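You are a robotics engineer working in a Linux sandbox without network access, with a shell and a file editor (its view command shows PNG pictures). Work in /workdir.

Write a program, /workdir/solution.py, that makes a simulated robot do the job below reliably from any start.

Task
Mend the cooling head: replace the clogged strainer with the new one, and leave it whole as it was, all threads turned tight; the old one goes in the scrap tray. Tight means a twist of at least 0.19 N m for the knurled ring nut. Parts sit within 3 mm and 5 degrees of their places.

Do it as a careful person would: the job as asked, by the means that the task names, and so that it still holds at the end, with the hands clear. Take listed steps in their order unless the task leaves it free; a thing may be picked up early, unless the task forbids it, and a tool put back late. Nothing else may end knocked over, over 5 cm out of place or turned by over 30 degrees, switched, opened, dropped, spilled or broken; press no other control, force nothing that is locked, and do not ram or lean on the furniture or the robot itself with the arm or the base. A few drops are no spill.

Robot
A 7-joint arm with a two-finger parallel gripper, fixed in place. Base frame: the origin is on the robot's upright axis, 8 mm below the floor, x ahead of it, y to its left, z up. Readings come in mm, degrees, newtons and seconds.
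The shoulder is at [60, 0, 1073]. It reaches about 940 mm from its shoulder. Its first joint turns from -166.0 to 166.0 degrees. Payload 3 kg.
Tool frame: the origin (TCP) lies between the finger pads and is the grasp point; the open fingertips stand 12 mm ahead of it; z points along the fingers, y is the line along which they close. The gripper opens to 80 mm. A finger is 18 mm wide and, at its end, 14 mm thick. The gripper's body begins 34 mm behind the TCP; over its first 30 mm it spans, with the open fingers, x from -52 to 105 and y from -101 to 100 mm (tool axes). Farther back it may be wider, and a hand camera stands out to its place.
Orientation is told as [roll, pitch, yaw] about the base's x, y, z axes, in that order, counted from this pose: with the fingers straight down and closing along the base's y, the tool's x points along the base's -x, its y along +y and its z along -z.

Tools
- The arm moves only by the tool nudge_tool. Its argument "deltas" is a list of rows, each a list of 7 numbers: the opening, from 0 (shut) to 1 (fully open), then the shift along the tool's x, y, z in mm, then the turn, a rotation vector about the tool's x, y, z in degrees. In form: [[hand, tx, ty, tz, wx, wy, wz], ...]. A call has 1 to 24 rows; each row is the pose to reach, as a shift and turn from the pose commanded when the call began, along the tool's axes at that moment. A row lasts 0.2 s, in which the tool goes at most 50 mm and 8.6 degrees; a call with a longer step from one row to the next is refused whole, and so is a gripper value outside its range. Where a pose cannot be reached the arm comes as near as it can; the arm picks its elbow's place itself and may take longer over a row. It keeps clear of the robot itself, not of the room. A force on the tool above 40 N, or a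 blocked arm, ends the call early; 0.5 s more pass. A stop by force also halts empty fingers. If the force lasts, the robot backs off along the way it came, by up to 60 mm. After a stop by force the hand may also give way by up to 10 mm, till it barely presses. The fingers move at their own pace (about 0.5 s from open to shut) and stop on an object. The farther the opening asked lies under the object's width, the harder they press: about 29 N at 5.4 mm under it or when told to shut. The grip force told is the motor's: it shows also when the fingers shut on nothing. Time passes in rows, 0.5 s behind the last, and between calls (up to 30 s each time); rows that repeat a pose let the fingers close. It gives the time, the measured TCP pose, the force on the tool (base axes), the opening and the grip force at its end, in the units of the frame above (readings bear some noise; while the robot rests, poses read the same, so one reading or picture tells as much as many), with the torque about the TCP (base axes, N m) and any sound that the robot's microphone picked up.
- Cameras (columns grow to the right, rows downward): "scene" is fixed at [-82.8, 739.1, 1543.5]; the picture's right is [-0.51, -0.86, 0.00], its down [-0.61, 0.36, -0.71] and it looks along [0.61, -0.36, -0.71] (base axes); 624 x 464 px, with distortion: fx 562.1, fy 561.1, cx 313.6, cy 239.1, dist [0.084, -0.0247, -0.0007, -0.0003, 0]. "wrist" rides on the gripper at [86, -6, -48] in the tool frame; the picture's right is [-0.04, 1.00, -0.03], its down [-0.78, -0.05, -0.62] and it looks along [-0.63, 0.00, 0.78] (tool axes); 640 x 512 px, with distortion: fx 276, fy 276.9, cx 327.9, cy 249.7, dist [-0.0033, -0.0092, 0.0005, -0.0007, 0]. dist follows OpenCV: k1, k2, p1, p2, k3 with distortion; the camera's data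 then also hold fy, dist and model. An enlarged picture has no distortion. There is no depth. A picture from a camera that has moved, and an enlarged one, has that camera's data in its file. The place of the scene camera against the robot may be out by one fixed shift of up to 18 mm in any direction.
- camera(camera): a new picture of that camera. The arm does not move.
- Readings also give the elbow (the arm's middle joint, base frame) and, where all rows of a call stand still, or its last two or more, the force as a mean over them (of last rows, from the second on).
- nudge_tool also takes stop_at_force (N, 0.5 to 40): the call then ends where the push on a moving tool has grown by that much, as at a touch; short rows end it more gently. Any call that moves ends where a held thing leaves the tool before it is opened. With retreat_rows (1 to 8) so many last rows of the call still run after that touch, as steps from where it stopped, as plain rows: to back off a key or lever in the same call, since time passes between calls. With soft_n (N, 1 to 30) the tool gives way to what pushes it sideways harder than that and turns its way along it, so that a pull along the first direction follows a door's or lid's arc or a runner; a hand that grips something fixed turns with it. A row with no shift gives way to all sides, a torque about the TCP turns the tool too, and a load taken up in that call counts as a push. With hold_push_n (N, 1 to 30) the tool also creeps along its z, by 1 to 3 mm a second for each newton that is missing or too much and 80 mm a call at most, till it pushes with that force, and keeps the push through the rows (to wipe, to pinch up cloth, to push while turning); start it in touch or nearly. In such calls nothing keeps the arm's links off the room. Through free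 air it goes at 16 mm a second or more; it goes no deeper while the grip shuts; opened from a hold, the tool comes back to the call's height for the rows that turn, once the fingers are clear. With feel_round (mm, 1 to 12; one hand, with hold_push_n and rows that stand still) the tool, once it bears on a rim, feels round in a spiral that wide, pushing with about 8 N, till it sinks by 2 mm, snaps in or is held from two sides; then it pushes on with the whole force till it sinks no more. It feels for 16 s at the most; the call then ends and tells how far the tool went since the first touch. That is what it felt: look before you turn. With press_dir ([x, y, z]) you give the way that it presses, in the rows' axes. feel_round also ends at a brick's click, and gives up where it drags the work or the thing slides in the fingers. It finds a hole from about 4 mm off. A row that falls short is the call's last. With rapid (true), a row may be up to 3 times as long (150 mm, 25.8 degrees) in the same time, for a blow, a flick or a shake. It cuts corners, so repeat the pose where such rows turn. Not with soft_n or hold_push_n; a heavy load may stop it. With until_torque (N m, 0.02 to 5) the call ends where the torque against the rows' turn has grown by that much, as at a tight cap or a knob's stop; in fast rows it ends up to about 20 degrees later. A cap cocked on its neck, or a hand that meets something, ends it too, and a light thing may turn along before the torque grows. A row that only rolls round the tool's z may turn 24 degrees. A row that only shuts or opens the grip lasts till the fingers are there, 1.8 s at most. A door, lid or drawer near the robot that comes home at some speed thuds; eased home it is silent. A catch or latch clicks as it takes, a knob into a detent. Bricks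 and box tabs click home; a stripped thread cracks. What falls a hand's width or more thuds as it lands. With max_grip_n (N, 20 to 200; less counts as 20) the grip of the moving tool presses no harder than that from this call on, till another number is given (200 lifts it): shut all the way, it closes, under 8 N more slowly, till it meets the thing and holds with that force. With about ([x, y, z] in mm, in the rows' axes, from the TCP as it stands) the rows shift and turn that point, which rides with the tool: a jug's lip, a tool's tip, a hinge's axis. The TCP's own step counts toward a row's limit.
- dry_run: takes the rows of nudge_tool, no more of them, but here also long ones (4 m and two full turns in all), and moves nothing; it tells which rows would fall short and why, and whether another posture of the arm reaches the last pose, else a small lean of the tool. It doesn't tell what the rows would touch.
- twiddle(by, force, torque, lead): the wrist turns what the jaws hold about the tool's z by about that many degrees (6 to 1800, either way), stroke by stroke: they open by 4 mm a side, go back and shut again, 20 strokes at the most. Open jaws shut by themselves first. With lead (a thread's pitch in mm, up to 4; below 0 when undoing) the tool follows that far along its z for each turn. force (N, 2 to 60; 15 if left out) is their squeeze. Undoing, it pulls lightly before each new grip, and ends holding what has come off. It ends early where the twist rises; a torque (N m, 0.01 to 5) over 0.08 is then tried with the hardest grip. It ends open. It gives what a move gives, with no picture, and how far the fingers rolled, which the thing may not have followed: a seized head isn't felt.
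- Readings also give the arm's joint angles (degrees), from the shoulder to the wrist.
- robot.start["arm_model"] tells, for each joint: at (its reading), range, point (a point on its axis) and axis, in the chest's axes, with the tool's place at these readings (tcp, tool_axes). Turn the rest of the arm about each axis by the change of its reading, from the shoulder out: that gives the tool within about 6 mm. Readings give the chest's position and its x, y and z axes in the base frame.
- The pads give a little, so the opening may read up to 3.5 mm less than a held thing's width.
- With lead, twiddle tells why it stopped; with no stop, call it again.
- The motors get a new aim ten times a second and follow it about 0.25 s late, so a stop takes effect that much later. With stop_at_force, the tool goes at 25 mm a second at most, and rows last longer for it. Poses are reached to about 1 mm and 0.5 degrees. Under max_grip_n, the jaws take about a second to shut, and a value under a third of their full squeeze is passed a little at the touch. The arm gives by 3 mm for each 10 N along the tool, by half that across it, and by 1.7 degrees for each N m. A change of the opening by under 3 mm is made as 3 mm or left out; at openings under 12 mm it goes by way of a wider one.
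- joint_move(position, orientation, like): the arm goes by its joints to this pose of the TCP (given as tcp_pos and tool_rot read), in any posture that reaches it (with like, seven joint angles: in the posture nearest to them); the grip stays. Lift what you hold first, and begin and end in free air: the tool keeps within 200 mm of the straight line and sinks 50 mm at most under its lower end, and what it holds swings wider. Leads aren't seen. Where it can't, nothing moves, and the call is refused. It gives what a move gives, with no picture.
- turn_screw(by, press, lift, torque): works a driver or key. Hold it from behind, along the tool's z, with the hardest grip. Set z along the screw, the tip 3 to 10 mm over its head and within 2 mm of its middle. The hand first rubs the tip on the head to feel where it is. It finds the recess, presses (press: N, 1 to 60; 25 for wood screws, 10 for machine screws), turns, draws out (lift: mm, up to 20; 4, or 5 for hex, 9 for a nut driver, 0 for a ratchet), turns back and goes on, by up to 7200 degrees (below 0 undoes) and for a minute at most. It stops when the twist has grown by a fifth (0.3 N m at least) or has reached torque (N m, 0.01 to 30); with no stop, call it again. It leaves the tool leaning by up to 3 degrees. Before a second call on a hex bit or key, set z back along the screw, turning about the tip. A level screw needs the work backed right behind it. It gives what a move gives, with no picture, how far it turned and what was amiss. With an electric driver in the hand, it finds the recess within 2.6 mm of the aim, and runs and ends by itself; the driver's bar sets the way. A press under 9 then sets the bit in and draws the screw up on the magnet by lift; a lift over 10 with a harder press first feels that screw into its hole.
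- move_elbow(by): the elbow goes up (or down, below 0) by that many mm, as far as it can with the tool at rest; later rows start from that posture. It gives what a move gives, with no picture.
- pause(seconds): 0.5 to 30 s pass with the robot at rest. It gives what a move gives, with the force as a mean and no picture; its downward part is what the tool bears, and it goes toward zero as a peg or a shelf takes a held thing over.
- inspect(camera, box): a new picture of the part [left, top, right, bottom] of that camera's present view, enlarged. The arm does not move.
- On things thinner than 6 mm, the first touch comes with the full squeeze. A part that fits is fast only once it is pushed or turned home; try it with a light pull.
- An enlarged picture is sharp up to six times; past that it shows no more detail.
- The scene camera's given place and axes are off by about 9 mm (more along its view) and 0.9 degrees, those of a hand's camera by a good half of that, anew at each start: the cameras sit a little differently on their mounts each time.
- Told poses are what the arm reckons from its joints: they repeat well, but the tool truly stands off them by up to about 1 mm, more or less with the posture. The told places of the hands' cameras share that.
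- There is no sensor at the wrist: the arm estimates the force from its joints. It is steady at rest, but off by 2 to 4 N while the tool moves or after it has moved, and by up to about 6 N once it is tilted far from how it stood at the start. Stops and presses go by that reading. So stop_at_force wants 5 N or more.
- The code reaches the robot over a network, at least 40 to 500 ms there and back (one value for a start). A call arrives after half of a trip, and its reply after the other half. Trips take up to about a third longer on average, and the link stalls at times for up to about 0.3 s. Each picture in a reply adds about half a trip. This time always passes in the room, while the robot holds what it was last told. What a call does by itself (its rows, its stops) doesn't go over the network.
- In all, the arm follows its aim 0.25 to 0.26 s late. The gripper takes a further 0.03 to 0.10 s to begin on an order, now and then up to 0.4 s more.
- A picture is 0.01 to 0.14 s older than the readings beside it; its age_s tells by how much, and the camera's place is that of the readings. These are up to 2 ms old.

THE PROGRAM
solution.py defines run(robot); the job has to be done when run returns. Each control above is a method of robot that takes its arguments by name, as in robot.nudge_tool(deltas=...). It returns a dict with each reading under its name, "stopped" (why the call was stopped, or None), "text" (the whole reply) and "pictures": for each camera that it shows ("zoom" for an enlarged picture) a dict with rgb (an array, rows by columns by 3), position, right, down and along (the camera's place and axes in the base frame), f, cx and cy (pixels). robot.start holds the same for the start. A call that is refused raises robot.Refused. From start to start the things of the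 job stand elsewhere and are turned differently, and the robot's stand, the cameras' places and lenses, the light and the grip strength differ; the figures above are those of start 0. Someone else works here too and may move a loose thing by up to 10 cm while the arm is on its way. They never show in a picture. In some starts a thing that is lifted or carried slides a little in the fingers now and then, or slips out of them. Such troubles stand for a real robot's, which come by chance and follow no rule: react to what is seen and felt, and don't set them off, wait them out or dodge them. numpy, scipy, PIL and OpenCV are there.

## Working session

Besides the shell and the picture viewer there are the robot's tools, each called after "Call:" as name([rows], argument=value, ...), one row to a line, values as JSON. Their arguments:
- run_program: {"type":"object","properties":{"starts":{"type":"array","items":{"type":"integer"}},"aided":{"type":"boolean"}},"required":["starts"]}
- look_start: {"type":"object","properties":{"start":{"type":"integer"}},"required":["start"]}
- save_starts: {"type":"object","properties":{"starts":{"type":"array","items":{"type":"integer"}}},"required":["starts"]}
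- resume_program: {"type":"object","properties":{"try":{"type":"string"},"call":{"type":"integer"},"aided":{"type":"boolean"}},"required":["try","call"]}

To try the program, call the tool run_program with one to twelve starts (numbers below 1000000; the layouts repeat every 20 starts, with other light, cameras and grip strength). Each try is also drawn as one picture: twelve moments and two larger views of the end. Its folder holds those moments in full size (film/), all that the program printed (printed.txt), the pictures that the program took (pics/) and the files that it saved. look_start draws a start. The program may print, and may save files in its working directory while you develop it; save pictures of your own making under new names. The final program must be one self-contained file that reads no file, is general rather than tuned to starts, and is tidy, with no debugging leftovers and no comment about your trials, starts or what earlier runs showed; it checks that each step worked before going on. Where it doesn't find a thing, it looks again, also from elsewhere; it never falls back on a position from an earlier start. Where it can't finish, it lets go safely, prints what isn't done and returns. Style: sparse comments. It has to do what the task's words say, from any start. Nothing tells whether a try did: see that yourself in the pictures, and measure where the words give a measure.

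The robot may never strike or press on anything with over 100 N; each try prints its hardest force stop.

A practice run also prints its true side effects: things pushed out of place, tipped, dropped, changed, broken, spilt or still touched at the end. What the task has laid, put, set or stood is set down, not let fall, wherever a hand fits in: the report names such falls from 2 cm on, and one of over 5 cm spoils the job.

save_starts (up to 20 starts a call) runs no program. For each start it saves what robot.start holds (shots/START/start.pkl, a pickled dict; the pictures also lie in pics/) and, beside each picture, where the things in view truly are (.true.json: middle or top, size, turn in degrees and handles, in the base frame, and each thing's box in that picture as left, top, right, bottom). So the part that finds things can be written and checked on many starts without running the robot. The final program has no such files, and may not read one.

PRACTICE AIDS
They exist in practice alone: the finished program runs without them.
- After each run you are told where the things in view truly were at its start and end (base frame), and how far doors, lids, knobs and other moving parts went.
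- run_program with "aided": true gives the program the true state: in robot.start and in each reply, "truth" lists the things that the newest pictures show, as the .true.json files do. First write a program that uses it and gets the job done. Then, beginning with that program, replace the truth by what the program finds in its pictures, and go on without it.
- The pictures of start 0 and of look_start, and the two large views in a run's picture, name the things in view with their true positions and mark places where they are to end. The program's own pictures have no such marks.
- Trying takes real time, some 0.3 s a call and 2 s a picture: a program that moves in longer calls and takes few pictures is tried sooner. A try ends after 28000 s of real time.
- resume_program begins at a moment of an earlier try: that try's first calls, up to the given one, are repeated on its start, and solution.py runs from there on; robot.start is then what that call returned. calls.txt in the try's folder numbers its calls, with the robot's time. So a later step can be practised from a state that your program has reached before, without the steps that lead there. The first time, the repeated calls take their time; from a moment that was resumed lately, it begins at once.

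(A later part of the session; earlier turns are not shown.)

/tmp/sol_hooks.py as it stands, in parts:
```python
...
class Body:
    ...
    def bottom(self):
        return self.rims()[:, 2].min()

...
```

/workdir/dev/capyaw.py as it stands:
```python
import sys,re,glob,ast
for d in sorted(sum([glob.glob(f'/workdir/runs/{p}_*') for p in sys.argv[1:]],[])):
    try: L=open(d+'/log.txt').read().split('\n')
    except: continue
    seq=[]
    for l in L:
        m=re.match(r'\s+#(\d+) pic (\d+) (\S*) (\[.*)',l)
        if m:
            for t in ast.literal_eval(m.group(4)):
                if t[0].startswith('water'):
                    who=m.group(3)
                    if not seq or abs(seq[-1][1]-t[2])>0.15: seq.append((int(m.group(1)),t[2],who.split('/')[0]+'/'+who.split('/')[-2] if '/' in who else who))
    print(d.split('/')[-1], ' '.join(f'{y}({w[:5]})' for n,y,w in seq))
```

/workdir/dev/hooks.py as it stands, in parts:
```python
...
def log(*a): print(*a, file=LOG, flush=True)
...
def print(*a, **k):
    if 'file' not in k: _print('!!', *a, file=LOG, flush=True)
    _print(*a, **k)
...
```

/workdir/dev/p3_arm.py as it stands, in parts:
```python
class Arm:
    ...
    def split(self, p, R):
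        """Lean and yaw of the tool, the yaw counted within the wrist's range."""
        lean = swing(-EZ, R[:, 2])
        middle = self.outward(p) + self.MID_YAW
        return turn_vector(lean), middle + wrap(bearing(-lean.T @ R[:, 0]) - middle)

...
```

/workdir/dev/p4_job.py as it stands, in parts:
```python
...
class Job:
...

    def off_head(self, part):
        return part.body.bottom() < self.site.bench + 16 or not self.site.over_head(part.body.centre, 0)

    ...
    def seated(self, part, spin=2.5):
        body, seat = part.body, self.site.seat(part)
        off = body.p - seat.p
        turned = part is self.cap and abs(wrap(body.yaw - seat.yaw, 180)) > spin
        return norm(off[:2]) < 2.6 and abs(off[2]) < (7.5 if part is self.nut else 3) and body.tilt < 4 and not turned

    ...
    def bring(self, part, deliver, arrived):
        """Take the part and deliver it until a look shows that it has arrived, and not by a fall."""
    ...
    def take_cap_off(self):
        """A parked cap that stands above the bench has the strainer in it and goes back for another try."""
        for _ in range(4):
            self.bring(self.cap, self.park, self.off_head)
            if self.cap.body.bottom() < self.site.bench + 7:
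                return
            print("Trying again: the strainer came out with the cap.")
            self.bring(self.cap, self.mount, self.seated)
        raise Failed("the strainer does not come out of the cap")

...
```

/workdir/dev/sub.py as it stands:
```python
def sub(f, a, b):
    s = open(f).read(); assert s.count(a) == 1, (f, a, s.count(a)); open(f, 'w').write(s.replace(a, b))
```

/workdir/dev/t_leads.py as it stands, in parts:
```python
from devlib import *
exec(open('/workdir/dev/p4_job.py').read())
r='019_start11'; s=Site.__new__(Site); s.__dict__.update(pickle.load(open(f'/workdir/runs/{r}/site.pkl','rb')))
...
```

```bash
cd /workdir/dev && python3 - <<'E'
from sub import sub
sub('p4_job.py','''            if self.cap.body.bottom() < self.site.bench + 7:
                return
            print("Trying again: the strainer came out with the cap.")
            self.bring(self.cap, self.mount, self.seated)
''','''            if self.on_bench(self.cap):
                return
            print("Trying again: the strainer came out with the cap.")
            self.bring(self.cap, self.mount, lambda cap: self.seated(cap) or self.on_bench(cap))
''')
sub('p4_job.py','''    def off_head(self, part):
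''','''    def on_bench(self, part):
        return part.body.bottom() < self.site.bench + 7

    def off_head(self, part):
''')
E
./build hooks.py
```

```text
(no output)
```

Call:
run_program(starts=[110,111,112,113,114,115,116,117,118,119])

```text
start 110: the program ran to its end; ended at 476 s after 339 calls; force stops 0; side effects: none; picture: runs/030_start110/film.png
truly, at the start (base frame, mm): new strainer middle [647.0, 205.0, 741.0], turned -113.0 degrees; water cap middle [667.0, 328.0, 825.0], turned -54.0 degrees; knurled ring nut middle [667.0, 328.0, 804.0], turned -54.0 degrees; scrap tray top [703.0, 134.0, 729.0], turned 113.0 degrees
truly, at the end (base frame, mm): water cap middle [667.0, 328.0, 825.0], turned -54.0 degrees; knurled ring nut middle [667.0, 328.0, 804.0], turned 164.0 degrees; clogged strainer middle [706.0, 134.0, 745.0], turned -69.0 degrees; scrap tray top [703.0, 134.0, 729.0], turned 113.0 degrees; scrap tray middle [703.0, 134.0, 739.0], turned 113.0 degrees
truly, parts that move: brown mailer tuck flap turns from 90 (shut) to 0 (open) degrees: -0 at the start, -0 to -0 on the way, -0 at the end; brown mailer right lid wing turns from 90 (shut) to 0 (open) degrees: 0 at the start, 0 to 0 on the way, 0 at the end; brown mailer lid turns from 90 (shut) to 0 (open) degrees: -0 at the start, -0 to -0 on the way, -0 at the end; brown mailer left lid wing turns from 90 (shut) to 0 (open) degrees: 0 at the start, 0 to 0 on the way, 0 at the end; brown mailer right back ear turns from 90 (shut) to 0 (open) degrees: 0 at the start, 0 to 0 on the way, 0 at the end; brown mailer back wall turns from 90 (shut) to 0 (open) degrees: -0 at the start, -0 to -0 on the way, -0 at the end; brown mailer left back ear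 turns from 90 (shut) to 0 (open) degrees: 0 at the start, 0 to 0 on the way, 0 at the end
Done: the new strainer is in, the head is closed and tight, the old strainer is in the tray.

start 111: the program ran to its end; ended at 462 s after 316 calls; force stops 0; side effects: none; picture: runs/030_start111/film.png
truly, at the start (base frame, mm): new strainer middle [618.0, 374.0, 739.0], turned -8.0 degrees; water cap middle [537.0, 437.0, 818.0], turned -42.0 degrees; knurled ring nut middle [537.0, 437.0, 798.0], turned -42.0 degrees; scrap tray top [641.0, 265.0, 727.0], turned -65.0 degrees
truly, at the end (base frame, mm): water cap middle [537.0, 437.0, 818.0], turned -42.0 degrees; knurled ring nut middle [537.0, 437.0, 798.0], turned -137.0 degrees; clogged strainer middle [642.0, 265.0, 743.0], turned -61.0 degrees; scrap tray top [641.0, 265.0, 727.0], turned -65.0 degrees; scrap tray middle [641.0, 265.0, 737.0], turned -65.0 degrees; brown mailer tuck flap middle [595.0, 551.0, 725.0], turned to -0.0 degrees (shut 90.0, open 0.0)
truly, parts that move: brown mailer tuck flap turns from 90 (shut) to 0 (open) degrees: -0 at the start, -0 to -0 on the way, -0 at the end; brown mailer lid turns from 90 (shut) to 0 (open) degrees: -0 at the start, -0 to -0 on the way, -0 at the end; brown mailer left lid wing turns from 90 (shut) to 0 (open) degrees: 0 at the start, 0 to 0 on the way, 0 at the end; brown mailer right lid wing turns from 90 (shut) to 0 (open) degrees: 0 at the start, 0 to 0 on the way, 0 at the end; brown mailer back wall turns from 90 (shut) to 0 (open) degrees: -0 at the start, -0 to -0 on the way, -0 at the end; brown mailer left back ear turns from 90 (shut) to 0 (open) degrees: 0 at the start, 0 to 0 on the way, 0 at the end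; brown mailer right back ear turns from 90 (shut) to 0 (open) degrees: 0 at the start, 0 to 0 on the way, 0 at the end; brown mailer left outer wall turns from 90 (shut) to 0 (open) degrees: -0 at the start, -0 to -0 on the way, -0 at the end
Done: the new strainer is in, the head is closed and tight, the old strainer is in the tray.

start 112: the program ran to its end; ended at 516 s after 291 calls; force stops 0; side effects: none; picture: runs/030_start112/film.png
truly, at the start (base frame, mm): new strainer middle [620.0, -363.0, 736.0], turned 93.0 degrees; water cap middle [617.0, -216.0, 819.0], turned -99.0 degrees; knurled ring nut middle [617.0, -216.0, 799.0], turned -99.0 degrees; scrap tray top [502.0, -412.0, 724.0], turned -19.0 degrees
truly, at the end (base frame, mm): water cap middle [618.0, -216.0, 819.0], turned -99.0 degrees; knurled ring nut middle [617.0, -216.0, 799.0], turned -107.0 degrees; clogged strainer middle [502.0, -412.0, 739.0], turned -105.0 degrees; scrap tray top [502.0, -412.0, 724.0], turned -19.0 degrees; scrap tray middle [502.0, -412.0, 733.0], turned -19.0 degrees; brown mailer tuck flap middle [738.0, -259.0, 721.0], turned to -0.0 degrees (shut 90.0, open 0.0)
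truly, parts that move: brown mailer tuck flap turns from 90 (shut) to 0 (open) degrees: -0 at the start, -0 to -0 on the way, -0 at the end; brown mailer lid turns from 90 (shut) to 0 (open) degrees: -0 at the start, -0 to -0 on the way, -0 at the end; brown mailer right lid wing turns from 90 (shut) to 0 (open) degrees: 0 at the start, 0 to 0 on the way, 0 at the end; brown mailer left lid wing turns from 90 (shut) to 0 (open) degrees: 0 at the start, 0 to 0 on the way, 0 at the end; brown mailer back wall turns from 90 (shut) to 0 (open) degrees: -0 at the start, -0 to -0 on the way, -0 at the end; brown mailer right back ear turns from 90 (shut) to 0 (open) degrees: 0 at the start, 0 to 0 on the way, 0 at the end; brown mailer left back ear turns from 90 (shut) to 0 (open) degrees: 0 at the start, 0 to 0 on the way, 0 at the end; brown mailer right outer wall turns from 90 (shut) to 0 (open) degrees: -0 at the start, -0 to -0 on the way, -0 at the end
Done: the new strainer is in, the head is closed and tight, the old strainer is in the tray.

start 113: the program ran to its end; ended at 570 s after 328 calls; force stops 0; side effects: none; picture: runs/030_start113/film.png
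truly, at the start (base frame, mm): new strainer middle [397.0, -484.0, 728.0], turned 126.0 degrees; water cap middle [441.0, -431.0, 811.0], turned -127.0 degrees; knurled ring nut middle [441.0, -431.0, 791.0], turned -127.0 degrees; scrap tray top [298.0, -620.0, 716.0], turned -129.0 degrees
truly, at the end (base frame, mm): water cap middle [441.0, -431.0, 811.0], turned -127.0 degrees; knurled ring nut middle [441.0, -431.0, 791.0], turned -115.0 degrees; clogged strainer middle [298.0, -620.0, 732.0], turned -124.0 degrees; scrap tray top [298.0, -621.0, 716.0], turned -129.0 degrees; scrap tray middle [298.0, -621.0, 725.0], turned -129.0 degrees; brown mailer tuck flap middle [557.0, -575.0, 713.0], turned to -0.0 degrees (shut 90.0, open 0.0)
truly, parts that move: brown mailer tuck flap turns from 90 (shut) to 0 (open) degrees: -0 at the start, -0 to -0 on the way, -0 at the end; brown mailer right lid wing turns from 90 (shut) to 0 (open) degrees: 0 at the start, 0 to 0 on the way, 0 at the end; brown mailer lid turns from 90 (shut) to 0 (open) degrees: -0 at the start, -0 to -0 on the way, -0 at the end; brown mailer left lid wing turns from 90 (shut) to 0 (open) degrees: 0 at the start, 0 to 0 on the way, 0 at the end; brown mailer right back ear turns from 90 (shut) to 0 (open) degrees: 0 at the start, 0 to 0 on the way, 0 at the end; brown mailer back wall turns from 90 (shut) to 0 (open) degrees: -0 at the start, -0 to -0 on the way, -0 at the end; brown mailer left back ear turns from 90 (shut) to 0 (open) degrees: 0 at the start, 0 to 0 on the way, 0 at the end; brown mailer right outer wall turns from 90 (shut) to 0 (open) degrees: -0 at the start, -0 to -0 on the way, -0 at the end
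Done: the new strainer is in, the head is closed and tight, the old strainer is in the tray.

start 114: the program ran to its end; ended at 483 s after 301 calls; force stops 0; side effects: none; picture: runs/030_start114/film.png
truly, at the start (base frame, mm): new strainer middle [606.0, 191.0, 728.0], turned -111.0 degrees; water cap middle [568.0, 357.0, 811.0], turned -42.0 degrees; knurled ring nut middle [568.0, 357.0, 790.0], turned -42.0 degrees; scrap tray top [699.0, 160.0, 715.0], turned -117.0 degrees; scrap tray middle [699.0, 160.0, 725.0], turned -117.0 degrees
truly, at the end (base frame, mm): water cap middle [568.0, 357.0, 811.0], turned -42.0 degrees; knurled ring nut middle [568.0, 357.0, 790.0], turned 3.0 degrees; clogged strainer middle [697.0, 159.0, 731.0], turned -42.0 degrees; scrap tray top [700.0, 160.0, 715.0], turned -117.0 degrees; brown mailer tuck flap middle [669.0, 440.0, 713.0], turned to -0.0 degrees (shut 90.0, open 0.0); scrap tray middle [700.0, 160.0, 725.0], turned -117.0 degrees
truly, parts that move: brown mailer tuck flap turns from 90 (shut) to 0 (open) degrees: -0 at the start, -0 to -0 on the way, -0 at the end; brown mailer lid turns from 90 (shut) to 0 (open) degrees: -0 at the start, -0 to -0 on the way, -0 at the end; brown mailer right lid wing turns from 90 (shut) to 0 (open) degrees: 0 at the start, 0 to 0 on the way, 0 at the end; brown mailer left lid wing turns from 90 (shut) to 0 (open) degrees: 0 at the start, 0 to 0 on the way, 0 at the end; brown mailer back wall turns from 90 (shut) to 0 (open) degrees: -0 at the start, -0 to -0 on the way, -0 at the end; brown mailer right back ear turns from 90 (shut) to 0 (open) degrees: 0 at the start, 0 to 0 on the way, 0 at the end; brown mailer left back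 ear turns from 90 (shut) to 0 (open) degrees: 0 at the start, 0 to 0 on the way, 0 at the end; brown mailer right outer wall turns from 90 (shut) to 0 (open) degrees: -0 at the start, -0 to -0 on the way, -0 at the end
Done: the new strainer is in, the head is closed and tight, the old strainer is in the tray.

start 115: the program ran to its end; ended at 786 s after 410 calls; force stops 0; side effects: none; picture: runs/030_start115/film.png
truly, at the start (base frame, mm): new strainer middle [755.0, 239.0, 745.0], turned 13.0 degrees; water cap middle [681.0, 310.0, 828.0], turned -47.0 degrees; knurled ring nut middle [681.0, 310.0, 807.0], turned -47.0 degrees; scrap tray top [816.0, 132.0, 733.0], turned 140.0 degrees
truly, at the end (base frame, mm): water cap middle [681.0, 309.0, 828.0], turned -46.0 degrees; knurled ring nut middle [681.0, 310.0, 807.0], turned -117.0 degrees; clogged strainer middle [817.0, 134.0, 749.0], turned -47.0 degrees; scrap tray top [817.0, 133.0, 733.0], turned 140.0 degrees; scrap tray middle [817.0, 133.0, 743.0], turned 140.0 degrees; brown mailer tuck flap middle [794.0, 414.0, 731.0], turned to -0.0 degrees (shut 90.0, open 0.0)
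truly, parts that move: brown mailer tuck flap turns from 90 (shut) to 0 (open) degrees: -0 at the start, -0 to -0 on the way, -0 at the end; brown mailer lid turns from 90 (shut) to 0 (open) degrees: -0 at the start, -0 to -0 on the way, -0 at the end; brown mailer right lid wing turns from 90 (shut) to 0 (open) degrees: 0 at the start, 0 to 0 on the way, 0 at the end; brown mailer left lid wing turns from 90 (shut) to 0 (open) degrees: 0 at the start, 0 to 0 on the way, 0 at the end; brown mailer back wall turns from 90 (shut) to 0 (open) degrees: -0 at the start, -0 to -0 on the way, -0 at the end; brown mailer right back ear turns from 90 (shut) to 0 (open) degrees: 0 at the start, 0 to 0 on the way, 0 at the end; brown mailer left back ear turns from 90 (shut) to 0 (open) degrees: 0 at the start, 0 to 0 on the way, 0 at the end; brown mailer right outer wall turns from 90 (shut) to 0 (open) degrees: -0 at the start, -0 to -0 on the way, -0 at the end
Trying again: the ring nut slipped out of the fingers.
Done: the new strainer is in, the head is closed and tight, the old strainer is in the tray.

start 116: the program ran to its end; ended at 493 s after 348 calls; force stops 0; side effects: none; picture: runs/030_start116/film.png
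truly, at the start (base frame, mm): new strainer middle [624.0, 160.0, 742.0], turned 35.0 degrees; water cap middle [597.0, 344.0, 819.0], turned -48.0 degrees; knurled ring nut middle [597.0, 344.0, 800.0], turned -48.0 degrees; scrap tray top [782.0, 123.0, 731.0], turned -47.0 degrees; leaflet middle [494.0, 707.0, 860.0], turned -43.0 degrees
truly, at the end (base frame, mm): water cap middle [596.0, 343.0, 819.0], turned -48.0 degrees; knurled ring nut middle [597.0, 344.0, 800.0], turned 0.0 degrees; clogged strainer middle [780.0, 124.0, 745.0], turned -48.0 degrees; scrap tray top [782.0, 123.0, 731.0], turned -47.0 degrees; brown mailer tuck flap middle [748.0, 440.0, 728.0], turned to -0.0 degrees (shut 90.0, open 0.0)
truly, parts that move: brown mailer tuck flap turns from 90 (shut) to 0 (open) degrees: -0 at the start, -0 to -0 on the way, -0 at the end; brown mailer right lid wing turns from 90 (shut) to 0 (open) degrees: 0 at the start, 0 to 0 on the way, 0 at the end; brown mailer lid turns from 90 (shut) to 0 (open) degrees: -0 at the start, -0 to -0 on the way, -0 at the end; brown mailer left lid wing turns from 90 (shut) to 0 (open) degrees: 0 at the start, 0 to 0 on the way, 0 at the end; brown mailer right back ear turns from 90 (shut) to 0 (open) degrees: 0 at the start, 0 to 0 on the way, 0 at the end; brown mailer back wall turns from 90 (shut) to 0 (open) degrees: -0 at the start, -0 to -0 on the way, -0 at the end; brown mailer left back ear turns from 90 (shut) to 0 (open) degrees: 0 at the start, 0 to 0 on the way, 0 at the end; brown mailer right outer wall turns from 90 (shut) to 0 (open) degrees: -0 at the start, -0 to -0 on the way, -0 at the end
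Done: the new strainer is in, the head is closed and tight, the old strainer is in the tray.

start 117: the program ran to its end; ended at 647 s after 375 calls; force stops 0; side effects: none; picture: runs/030_start117/film.png
truly, at the start (base frame, mm): new strainer middle [557.0, 290.0, 738.0], turned -24.0 degrees; water cap middle [567.0, 395.0, 822.0], turned -42.0 degrees; knurled ring nut middle [567.0, 395.0, 801.0], turned -42.0 degrees; scrap tray top [674.0, 254.0, 726.0], turned 155.0 degrees; scrap tray middle [674.0, 254.0, 736.0], turned 155.0 degrees
truly, at the end (base frame, mm): water cap middle [567.0, 395.0, 822.0], turned -42.0 degrees; knurled ring nut middle [567.0, 395.0, 801.0], turned -177.0 degrees; clogged strainer middle [673.0, 254.0, 742.0], turned -27.0 degrees; scrap tray top [674.0, 255.0, 726.0], turned 155.0 degrees; scrap tray middle [674.0, 255.0, 736.0], turned 155.0 degrees
truly, parts that move: brown mailer tuck flap turns from 90 (shut) to 0 (open) degrees: -0 at the start, -0 to -0 on the way, -0 at the end; brown mailer right lid wing turns from 90 (shut) to 0 (open) degrees: 0 at the start, 0 to 0 on the way, 0 at the end; brown mailer lid turns from 90 (shut) to 0 (open) degrees: -0 at the start, -0 to -0 on the way, -0 at the end; brown mailer right back ear turns from 90 (shut) to 0 (open) degrees: 0 at the start, 0 to 0 on the way, 0 at the end; brown mailer left lid wing turns from 90 (shut) to 0 (open) degrees: 0 at the start, 0 to 0 on the way, 0 at the end; brown mailer back wall turns from 90 (shut) to 0 (open) degrees: -0 at the start, -0 to -0 on the way, -0 at the end; brown mailer right inner wall turns from 90 (shut) to 0 (open) degrees: 0 at the start, 0 to 0 on the way, 0 at the end; brown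 mailer right wall top turns from 90 (shut) to 0 (open) degrees: 0 at the start, 0 to 0 on the way, 0 at the end
Done: the new strainer is in, the head is closed and tight, the old strainer is in the tray.

start 118: the program ran to its end; ended at 528 s after 326 calls; force stops 0; side effects: none; picture: runs/030_start118/film.png
truly, at the start (base frame, mm): new strainer middle [498.0, 432.0, 728.0], turned -155.0 degrees; water cap middle [576.0, 458.0, 808.0], turned -47.0 degrees; knurled ring nut middle [576.0, 458.0, 788.0], turned -47.0 degrees; scrap tray top [665.0, 273.0, 717.0], turned -90.0 degrees; scrap tray middle [665.0, 273.0, 726.0], turned -90.0 degrees
truly, at the end (base frame, mm): water cap middle [575.0, 457.0, 808.0], turned -48.0 degrees; knurled ring nut middle [576.0, 458.0, 788.0], turned -5.0 degrees; clogged strainer middle [662.0, 270.0, 732.0], turned -50.0 degrees; scrap tray top [665.0, 273.0, 717.0], turned -90.0 degrees; scrap tray middle [665.0, 273.0, 726.0], turned -90.0 degrees; brown mailer tuck flap middle [706.0, 556.0, 714.0], turned to -0.0 degrees (shut 90.0, open 0.0)
truly, parts that move: brown mailer tuck flap turns from 90 (shut) to 0 (open) degrees: -0 at the start, -0 to -0 on the way, -0 at the end; brown mailer lid turns from 90 (shut) to 0 (open) degrees: -0 at the start, -0 to -0 on the way, -0 at the end; brown mailer right lid wing turns from 90 (shut) to 0 (open) degrees: 0 at the start, 0 to 0 on the way, 0 at the end; brown mailer left lid wing turns from 90 (shut) to 0 (open) degrees: 0 at the start, 0 to 0 on the way, 0 at the end; brown mailer back wall turns from 90 (shut) to 0 (open) degrees: -0 at the start, -0 to -0 on the way, -0 at the end; brown mailer right back ear turns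 from 90 (shut) to 0 (open) degrees: 0 at the start, 0 to 0 on the way, 0 at the end; brown mailer left back ear turns from 90 (shut) to 0 (open) degrees: 0 at the start, 0 to 0 on the way, 0 at the end; brown mailer right outer wall turns from 90 (shut) to 0 (open) degrees: -0 at the start, -0 to -0 on the way, -0 at the end
Done: the new strainer is in, the head is closed and tight, the old strainer is in the tray.

start 119: the program ran to its end; ended at 468 s after 311 calls; force stops 0; side effects: none; picture: runs/030_start119/film.png
truly, at the start (base frame, mm): new strainer middle [819.0, -46.0, 739.0], turned 128.0 degrees; water cap middle [710.0, 147.0, 817.0], turned -60.0 degrees; knurled ring nut middle [710.0, 147.0, 798.0], turned -60.0 degrees; scrap tray top [716.0, 3.0, 728.0], turned 24.0 degrees; scrap tray middle [716.0, 3.0, 738.0], turned 24.0 degrees
truly, at the end (base frame, mm): water cap middle [710.0, 147.0, 817.0], turned -60.0 degrees; knurled ring nut middle [710.0, 147.0, 798.0], turned -45.0 degrees; clogged strainer middle [717.0, 1.0, 743.0], turned -56.0 degrees; scrap tray top [716.0, 3.0, 728.0], turned 24.0 degrees; scrap tray middle [716.0, 3.0, 738.0], turned 24.0 degrees; brown mailer tuck flap middle [811.0, 216.0, 726.0], turned to -0.0 degrees (shut 90.0, open 0.0)
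truly, parts that move: brown mailer tuck flap turns from 90 (shut) to 0 (open) degrees: -0 at the start, -0 to -0 on the way, -0 at the end; brown mailer right lid wing turns from 90 (shut) to 0 (open) degrees: 0 at the start, 0 to 0 on the way, 0 at the end; brown mailer lid turns from 90 (shut) to 0 (open) degrees: -0 at the start, -0 to -0 on the way, -0 at the end; brown mailer left lid wing turns from 90 (shut) to 0 (open) degrees: 0 at the start, 0 to 0 on the way, 0 at the end; brown mailer back wall turns from 90 (shut) to 0 (open) degrees: -0 at the start, -0 to -0 on the way, -0 at the end; brown mailer left back ear turns from 90 (shut) to 0 (open) degrees: 0 at the start, 0 to 0 on the way, 0 at the end; brown mailer right back ear turns from 90 (shut) to 0 (open) degrees: 0 at the start, 0 to 0 on the way, 0 at the end; brown mailer left outer wall turns from 90 (shut) to 0 (open) degrees: -0 at the start, -0 to -0 on the way, -0 at the end
Done: the new strainer is in, the head is closed and tight, the old strainer is in the tray.
```

```bash
cd /workdir && for s in 110 111 112 113 114 115 116 117 118 119; do echo -n "$s: "; grep -E '^> (twist|pull_up)' runs/030_start$s/log.txt | awk '{print $3}' | tail -14 | tr '\n' ' '; echo -n " | "; grep -E '^> feel_nut' runs/030_start$s/log.txt | awk '{print $3}' | tail -1 | tr '\n' ' '; grep -E '^cpu' runs/030_start$s/log.txt; done; cd dev; python3 capyaw.py 030 2>&1 | tail -12; grep -il "crack\|thud\|click" ../runs/030*/log.txt; grep -ioh "sound[^']*" ../runs/030*/log.txt | sort | uniq -c
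```

```text
110: 0.25 0.16 0.16 0.14 0.03 0.06 0.08 False 0.65 0.57 0.56 0.48 0.46 True  | 0.00 cpu 38.914680234
111: 0.11 0.20 0.26 0.30 0.21 0.39 0.31 0.27 0.02 0.02 0.07 0.55 0.95 True  | -0.20 cpu 49.100029276
112: -0.11 0.07 0.26 0.28 0.32 0.33 0.34 0.33 0.55 0.64 0.62 0.61 0.55 True  | 0.00 cpu 39.578161717
113: False 0.51 0.46 0.45 0.34 0.20 0.29 0.21 0.11 -0.03 0.14 0.53 0.68 True  | 0.10 cpu 32.075963658
114: 0.15 0.05 0.13 0.16 0.18 0.00 -0.04 False 0.04 0.12 -0.01 0.18 0.90 True  | 0.50 cpu 34.935305511
115: 0.39 0.42 0.48 0.45 0.37 0.27 0.22 0.11 0.11 0.07 -0.05 False 0.75 True  | 0.00 cpu 294.980576608
116: -0.04 -0.00 False 0.02 0.02 0.05 -0.03 0.09 0.17 0.07 False 0.42 0.71 True  | -0.20 cpu 36.384184795
117: -0.04 -0.15 False 0.40 0.48 0.38 0.31 0.20 0.17 0.09 0.25 0.39 0.70 True  | 0.00 cpu 37.508156803
118: 0.10 0.37 0.46 0.39 0.40 0.47 0.45 0.45 0.16 0.13 0.21 0.16 0.64 True  | -0.20 cpu 119.212781469
119: 0.22 0.29 0.29 0.14 0.12 -0.07 -0.16 False 0.52 0.68 0.55 0.67 0.54 True  | -0.20 cpu 34.563246792
030_start110 
030_start111 
030_start112 
030_start113 
030_start114 
030_start115 
030_start116 
030_start117 
030_start118 
030_start119 
```

View /workdir/runs/030_start115/film.png

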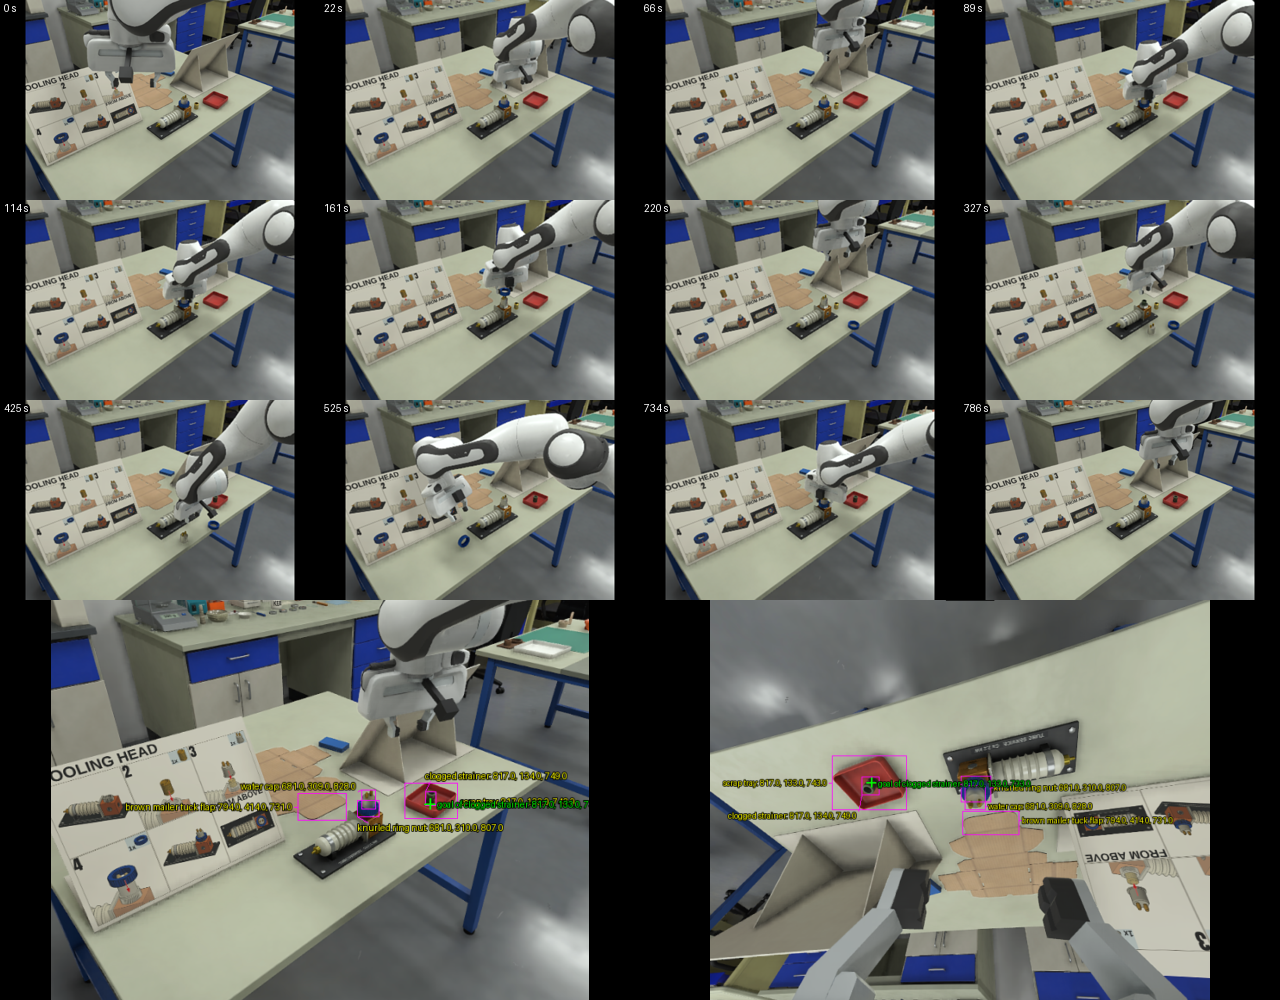

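```bash
cd /workdir && grep -ioh "'[a-z ]*:[^']*\(thud\|crack\|click\)[^']*" runs/*/log.txt | cut -c1-80 | sed -E 's/[0-9.]+/N/g' | sort | uniq -c; cat dev/capyaw.py | head -20; for s in 110 111 112 113 114 115 116 117 118 119; do echo -n "$s: "; python3 - <<E
import re
L=open('runs/030_start$s/log.txt').read().split('\n')
o=[]
for l in L:
    if l.startswith('> match_held'): o.append('h'+l.split()[2][2:])
    elif l.startswith('> match_level'): o.append('l'+l.split()[2][2:])
    elif l.startswith('> match_part'): o.append('p'+l.split()[2][2:])
    elif l.startswith('> look_in_hand False'): o.append('BAD')
    elif 'overviews/look' in l: o.append('[OV]')
    elif 'mount/touch_down' in l: o.append('TD')
    elif 'park/set_down/release' in l: o.append('PARK')
    elif l.startswith('!!'): o.append('!!')
s=' '.join(o); s=re.sub(r'(p[0-5]\d ){4,}',lambda m:'p..x%d '%(len(m.group(0))//4),s)
print(s)
E
done
```

```text
     20 'heard: thud
      1 'heard: thud, thud
      2 'heard: thud, thud, thud
      1 'heard: thud, thud, thud, thud
import sys,re,glob,ast
for d in sorted(sum([glob.glob(f'/workdir/runs/{p}_*') for p in sys.argv[1:]],[])):
    try: L=open(d+'/log.txt').read().split('\n')
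    except: continue
    seq=[]
    for l in L:
        m=re.match(r'\s+#(\d+) pic (\d+) (\S*) (\[.*)',l)
        if m:
            for t in ast.literal_eval(m.group(4)):
                if t[0].startswith('water'):
                    who=m.group(3)
                    if not seq or abs(seq[-1][1]-t[2])>0.15: seq.append((int(m.group(1)),t[2],who.split('/')[0]+'/'+who.split('/')[-2] if '/' in who else who))
    print(d.split('/')[-1], ' '.join(f'{y}({w[:5]})' for n,y,w in seq))
110: [OV] [OV] p85 l72 p77 p76 h87 PARK l77 p78 p78 l84 h85 PARK l85 l85 h80 l81 l89 h88 h85 TD l89 l81 h87 h84 TD TD l83 l78 h90 h85 TD TD TD l78 l78 !!
111: [OV] [OV] p41 p78 l81 h84 PARK l65 p82 l88 h83 PARK l81 l88 h83 l87 l08 p..x4 [OV] p04 p79 l92 h88 h87 TD l92 l77 p78 h85 h82 TD TD l88 l79 h88 h89 TD TD l79 l84 !!
112: [OV] [OV] p37 p86 l75 p80 p78 h90 PARK l82 l86 h83 PARK l76 p78 l89 h86 l86 l92 h91 h88 TD l91 l78 p78 h86 h84 TD TD l85 l81 h88 h87 TD TD TD l78 p79 p79 l82 !!
113: [OV] [OV] p79 l78 h88 PARK l83 l85 h85 PARK l79 l90 h83 l88 l92 h89 h89 TD l92 l83 h88 h85 TD TD l85 l80 h87 h89 TD TD TD l87 l81 !!
114: [OV] [OV] p35 p84 l81 h87 PARK l80 l84 h87 PARK l87 l88 h85 l86 l93 h92 h82 TD l91 l86 h87 h86 TD TD l88 l77 p79 p78 h91 h93 TD TD TD l81 l81 !!
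115: [OV] [OV] p37 p86 l77 p51 p41 h82 !! [OV] p..x9 [OV] p60 p..x7 p76 p64 p..x5 p62 p58 p40 p67 p14 p51 l42 p51 p80 l82 l82 h82 PARK l82 l87 h83 l86 l88 h90 h79 TD l91 l08 p..x4 [OV] p77 l75 p82 h81 h82 TD TD l85 [OV] p36 p73 l39 p82 h85 BAD PARK l27 p75 p26 l71 p78 h74 BAD PARK l62 p77 p77 h89 h86 TD TD TD l74 p75 p76 l81 !!
116: [OV] [OV] p41 p84 l84 h89 PARK l83 l87 h89 PARK l74 p79 l89 h86 l91 l91 h89 h90 TD h90 TD l92 l74 p78 h88 h85 TD TD l89 l82 h88 h91 TD TD l83 l83 !!
117: [OV] [OV] p88 l79 h90 PARK l79 l86 h84 PARK l83 l89 h84 l91 l90 h89 h86 TD l91 l82 h89 h85 TD TD l85 l76 p73 p79 h92 h89 TD TD TD l78 p48 p80 l80 !!
118: [OV] [OV] p..x30 [OV] p80 l80 h90 PARK l72 p79 l85 h83 PARK l82 l87 h85 l89 l92 h87 h88 TD l91 l85 h87 h87 TD TD l85 l56 p75 p77 h85 h86 TD TD TD l78 p57 p57 l82 !!
119: [OV] [OV] p38 p80 l86 h88 PARK l78 l85 h86 PARK l83 l88 h86 l88 l92 h85 h87 TD l84 l81 h80 h89 TD TD l87 l77 p82 p83 h90 h92 TD TD TD l86 l81 !!
```

```bash
cd /workdir/dev && cat p0_head.py p1_vision.py p2_colour.py p3_arm.py p4_job.py > /tmp/clean.py; wc -l /tmp/clean.py; python3 -m pyflakes /tmp/clean.py 2>&1 | head; python3 -m pycodestyle --max-line-length=120 /tmp/clean.py 2>&1 | head; awk 'length>120' /tmp/clean.py; python3 - <<'E'
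import ast,re,collections
s=open('/tmp/clean.py').read(); t=ast.parse(s)
words=collections.Counter(re.findall(r'\w+',s))
for n in ast.walk(t):
    if isinstance(n,(ast.FunctionDef,ast.ClassDef)) and words[n.name]<2: print('unused',n.name)
    if isinstance(n,ast.Attribute) and isinstance(n.ctx,ast.Store) and len(re.findall(r'\.'+n.attr+r'\b',s))<2: print('attr',n.attr)
    if isinstance(n,ast.FunctionDef):
        st={x.id for x in ast.walk(n) if isinstance(x,ast.Name) and isinstance(x.ctx,ast.Store)}|{a.arg for a in n.args.args}
        ld={x.id for x in ast.walk(n) if isinstance(x,ast.Name) and isinstance(x.ctx,ast.Load)}
        if st-ld-{'_','self'}: print(n.name,st-ld-{'_','self'})
L=s.split('\n')
for i,l in enumerate(L):
    if re.match(r'(def|class) ',l) and (L[i-1] or L[i-2] or not L[i-3]): print('spacing',i,l)
E
grep -n '#' /tmp/clean.py
```

```text
1513 /tmp/clean.py
python3.13: No module named pyflakes
python3.13: No module named pycodestyle
unused run
spacing 535 class Arm:
spacing 666 class Tray:
128:# Proportions of the parts in mm; their common size factor is measured at each start.
140:# Shares of a model's edges that a picture has to confirm.
362:# Hue range in degrees, least saturation, most brightness against the bench.
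597:        # The commanded pose is never farther from the measured one than the arm gives under its load.
706:        # The nipples stand in line with the tube, and the dark plate shows on which side that is.
808:    # Shift from the head (outward, left, up from the bench) and outward lean of the hand.
821:    # Moving
930:    # Getting to know the place
1030:    # Finding the parts
1151:    # Handling the parts
1373:    # The thread
1449:    # The job
```

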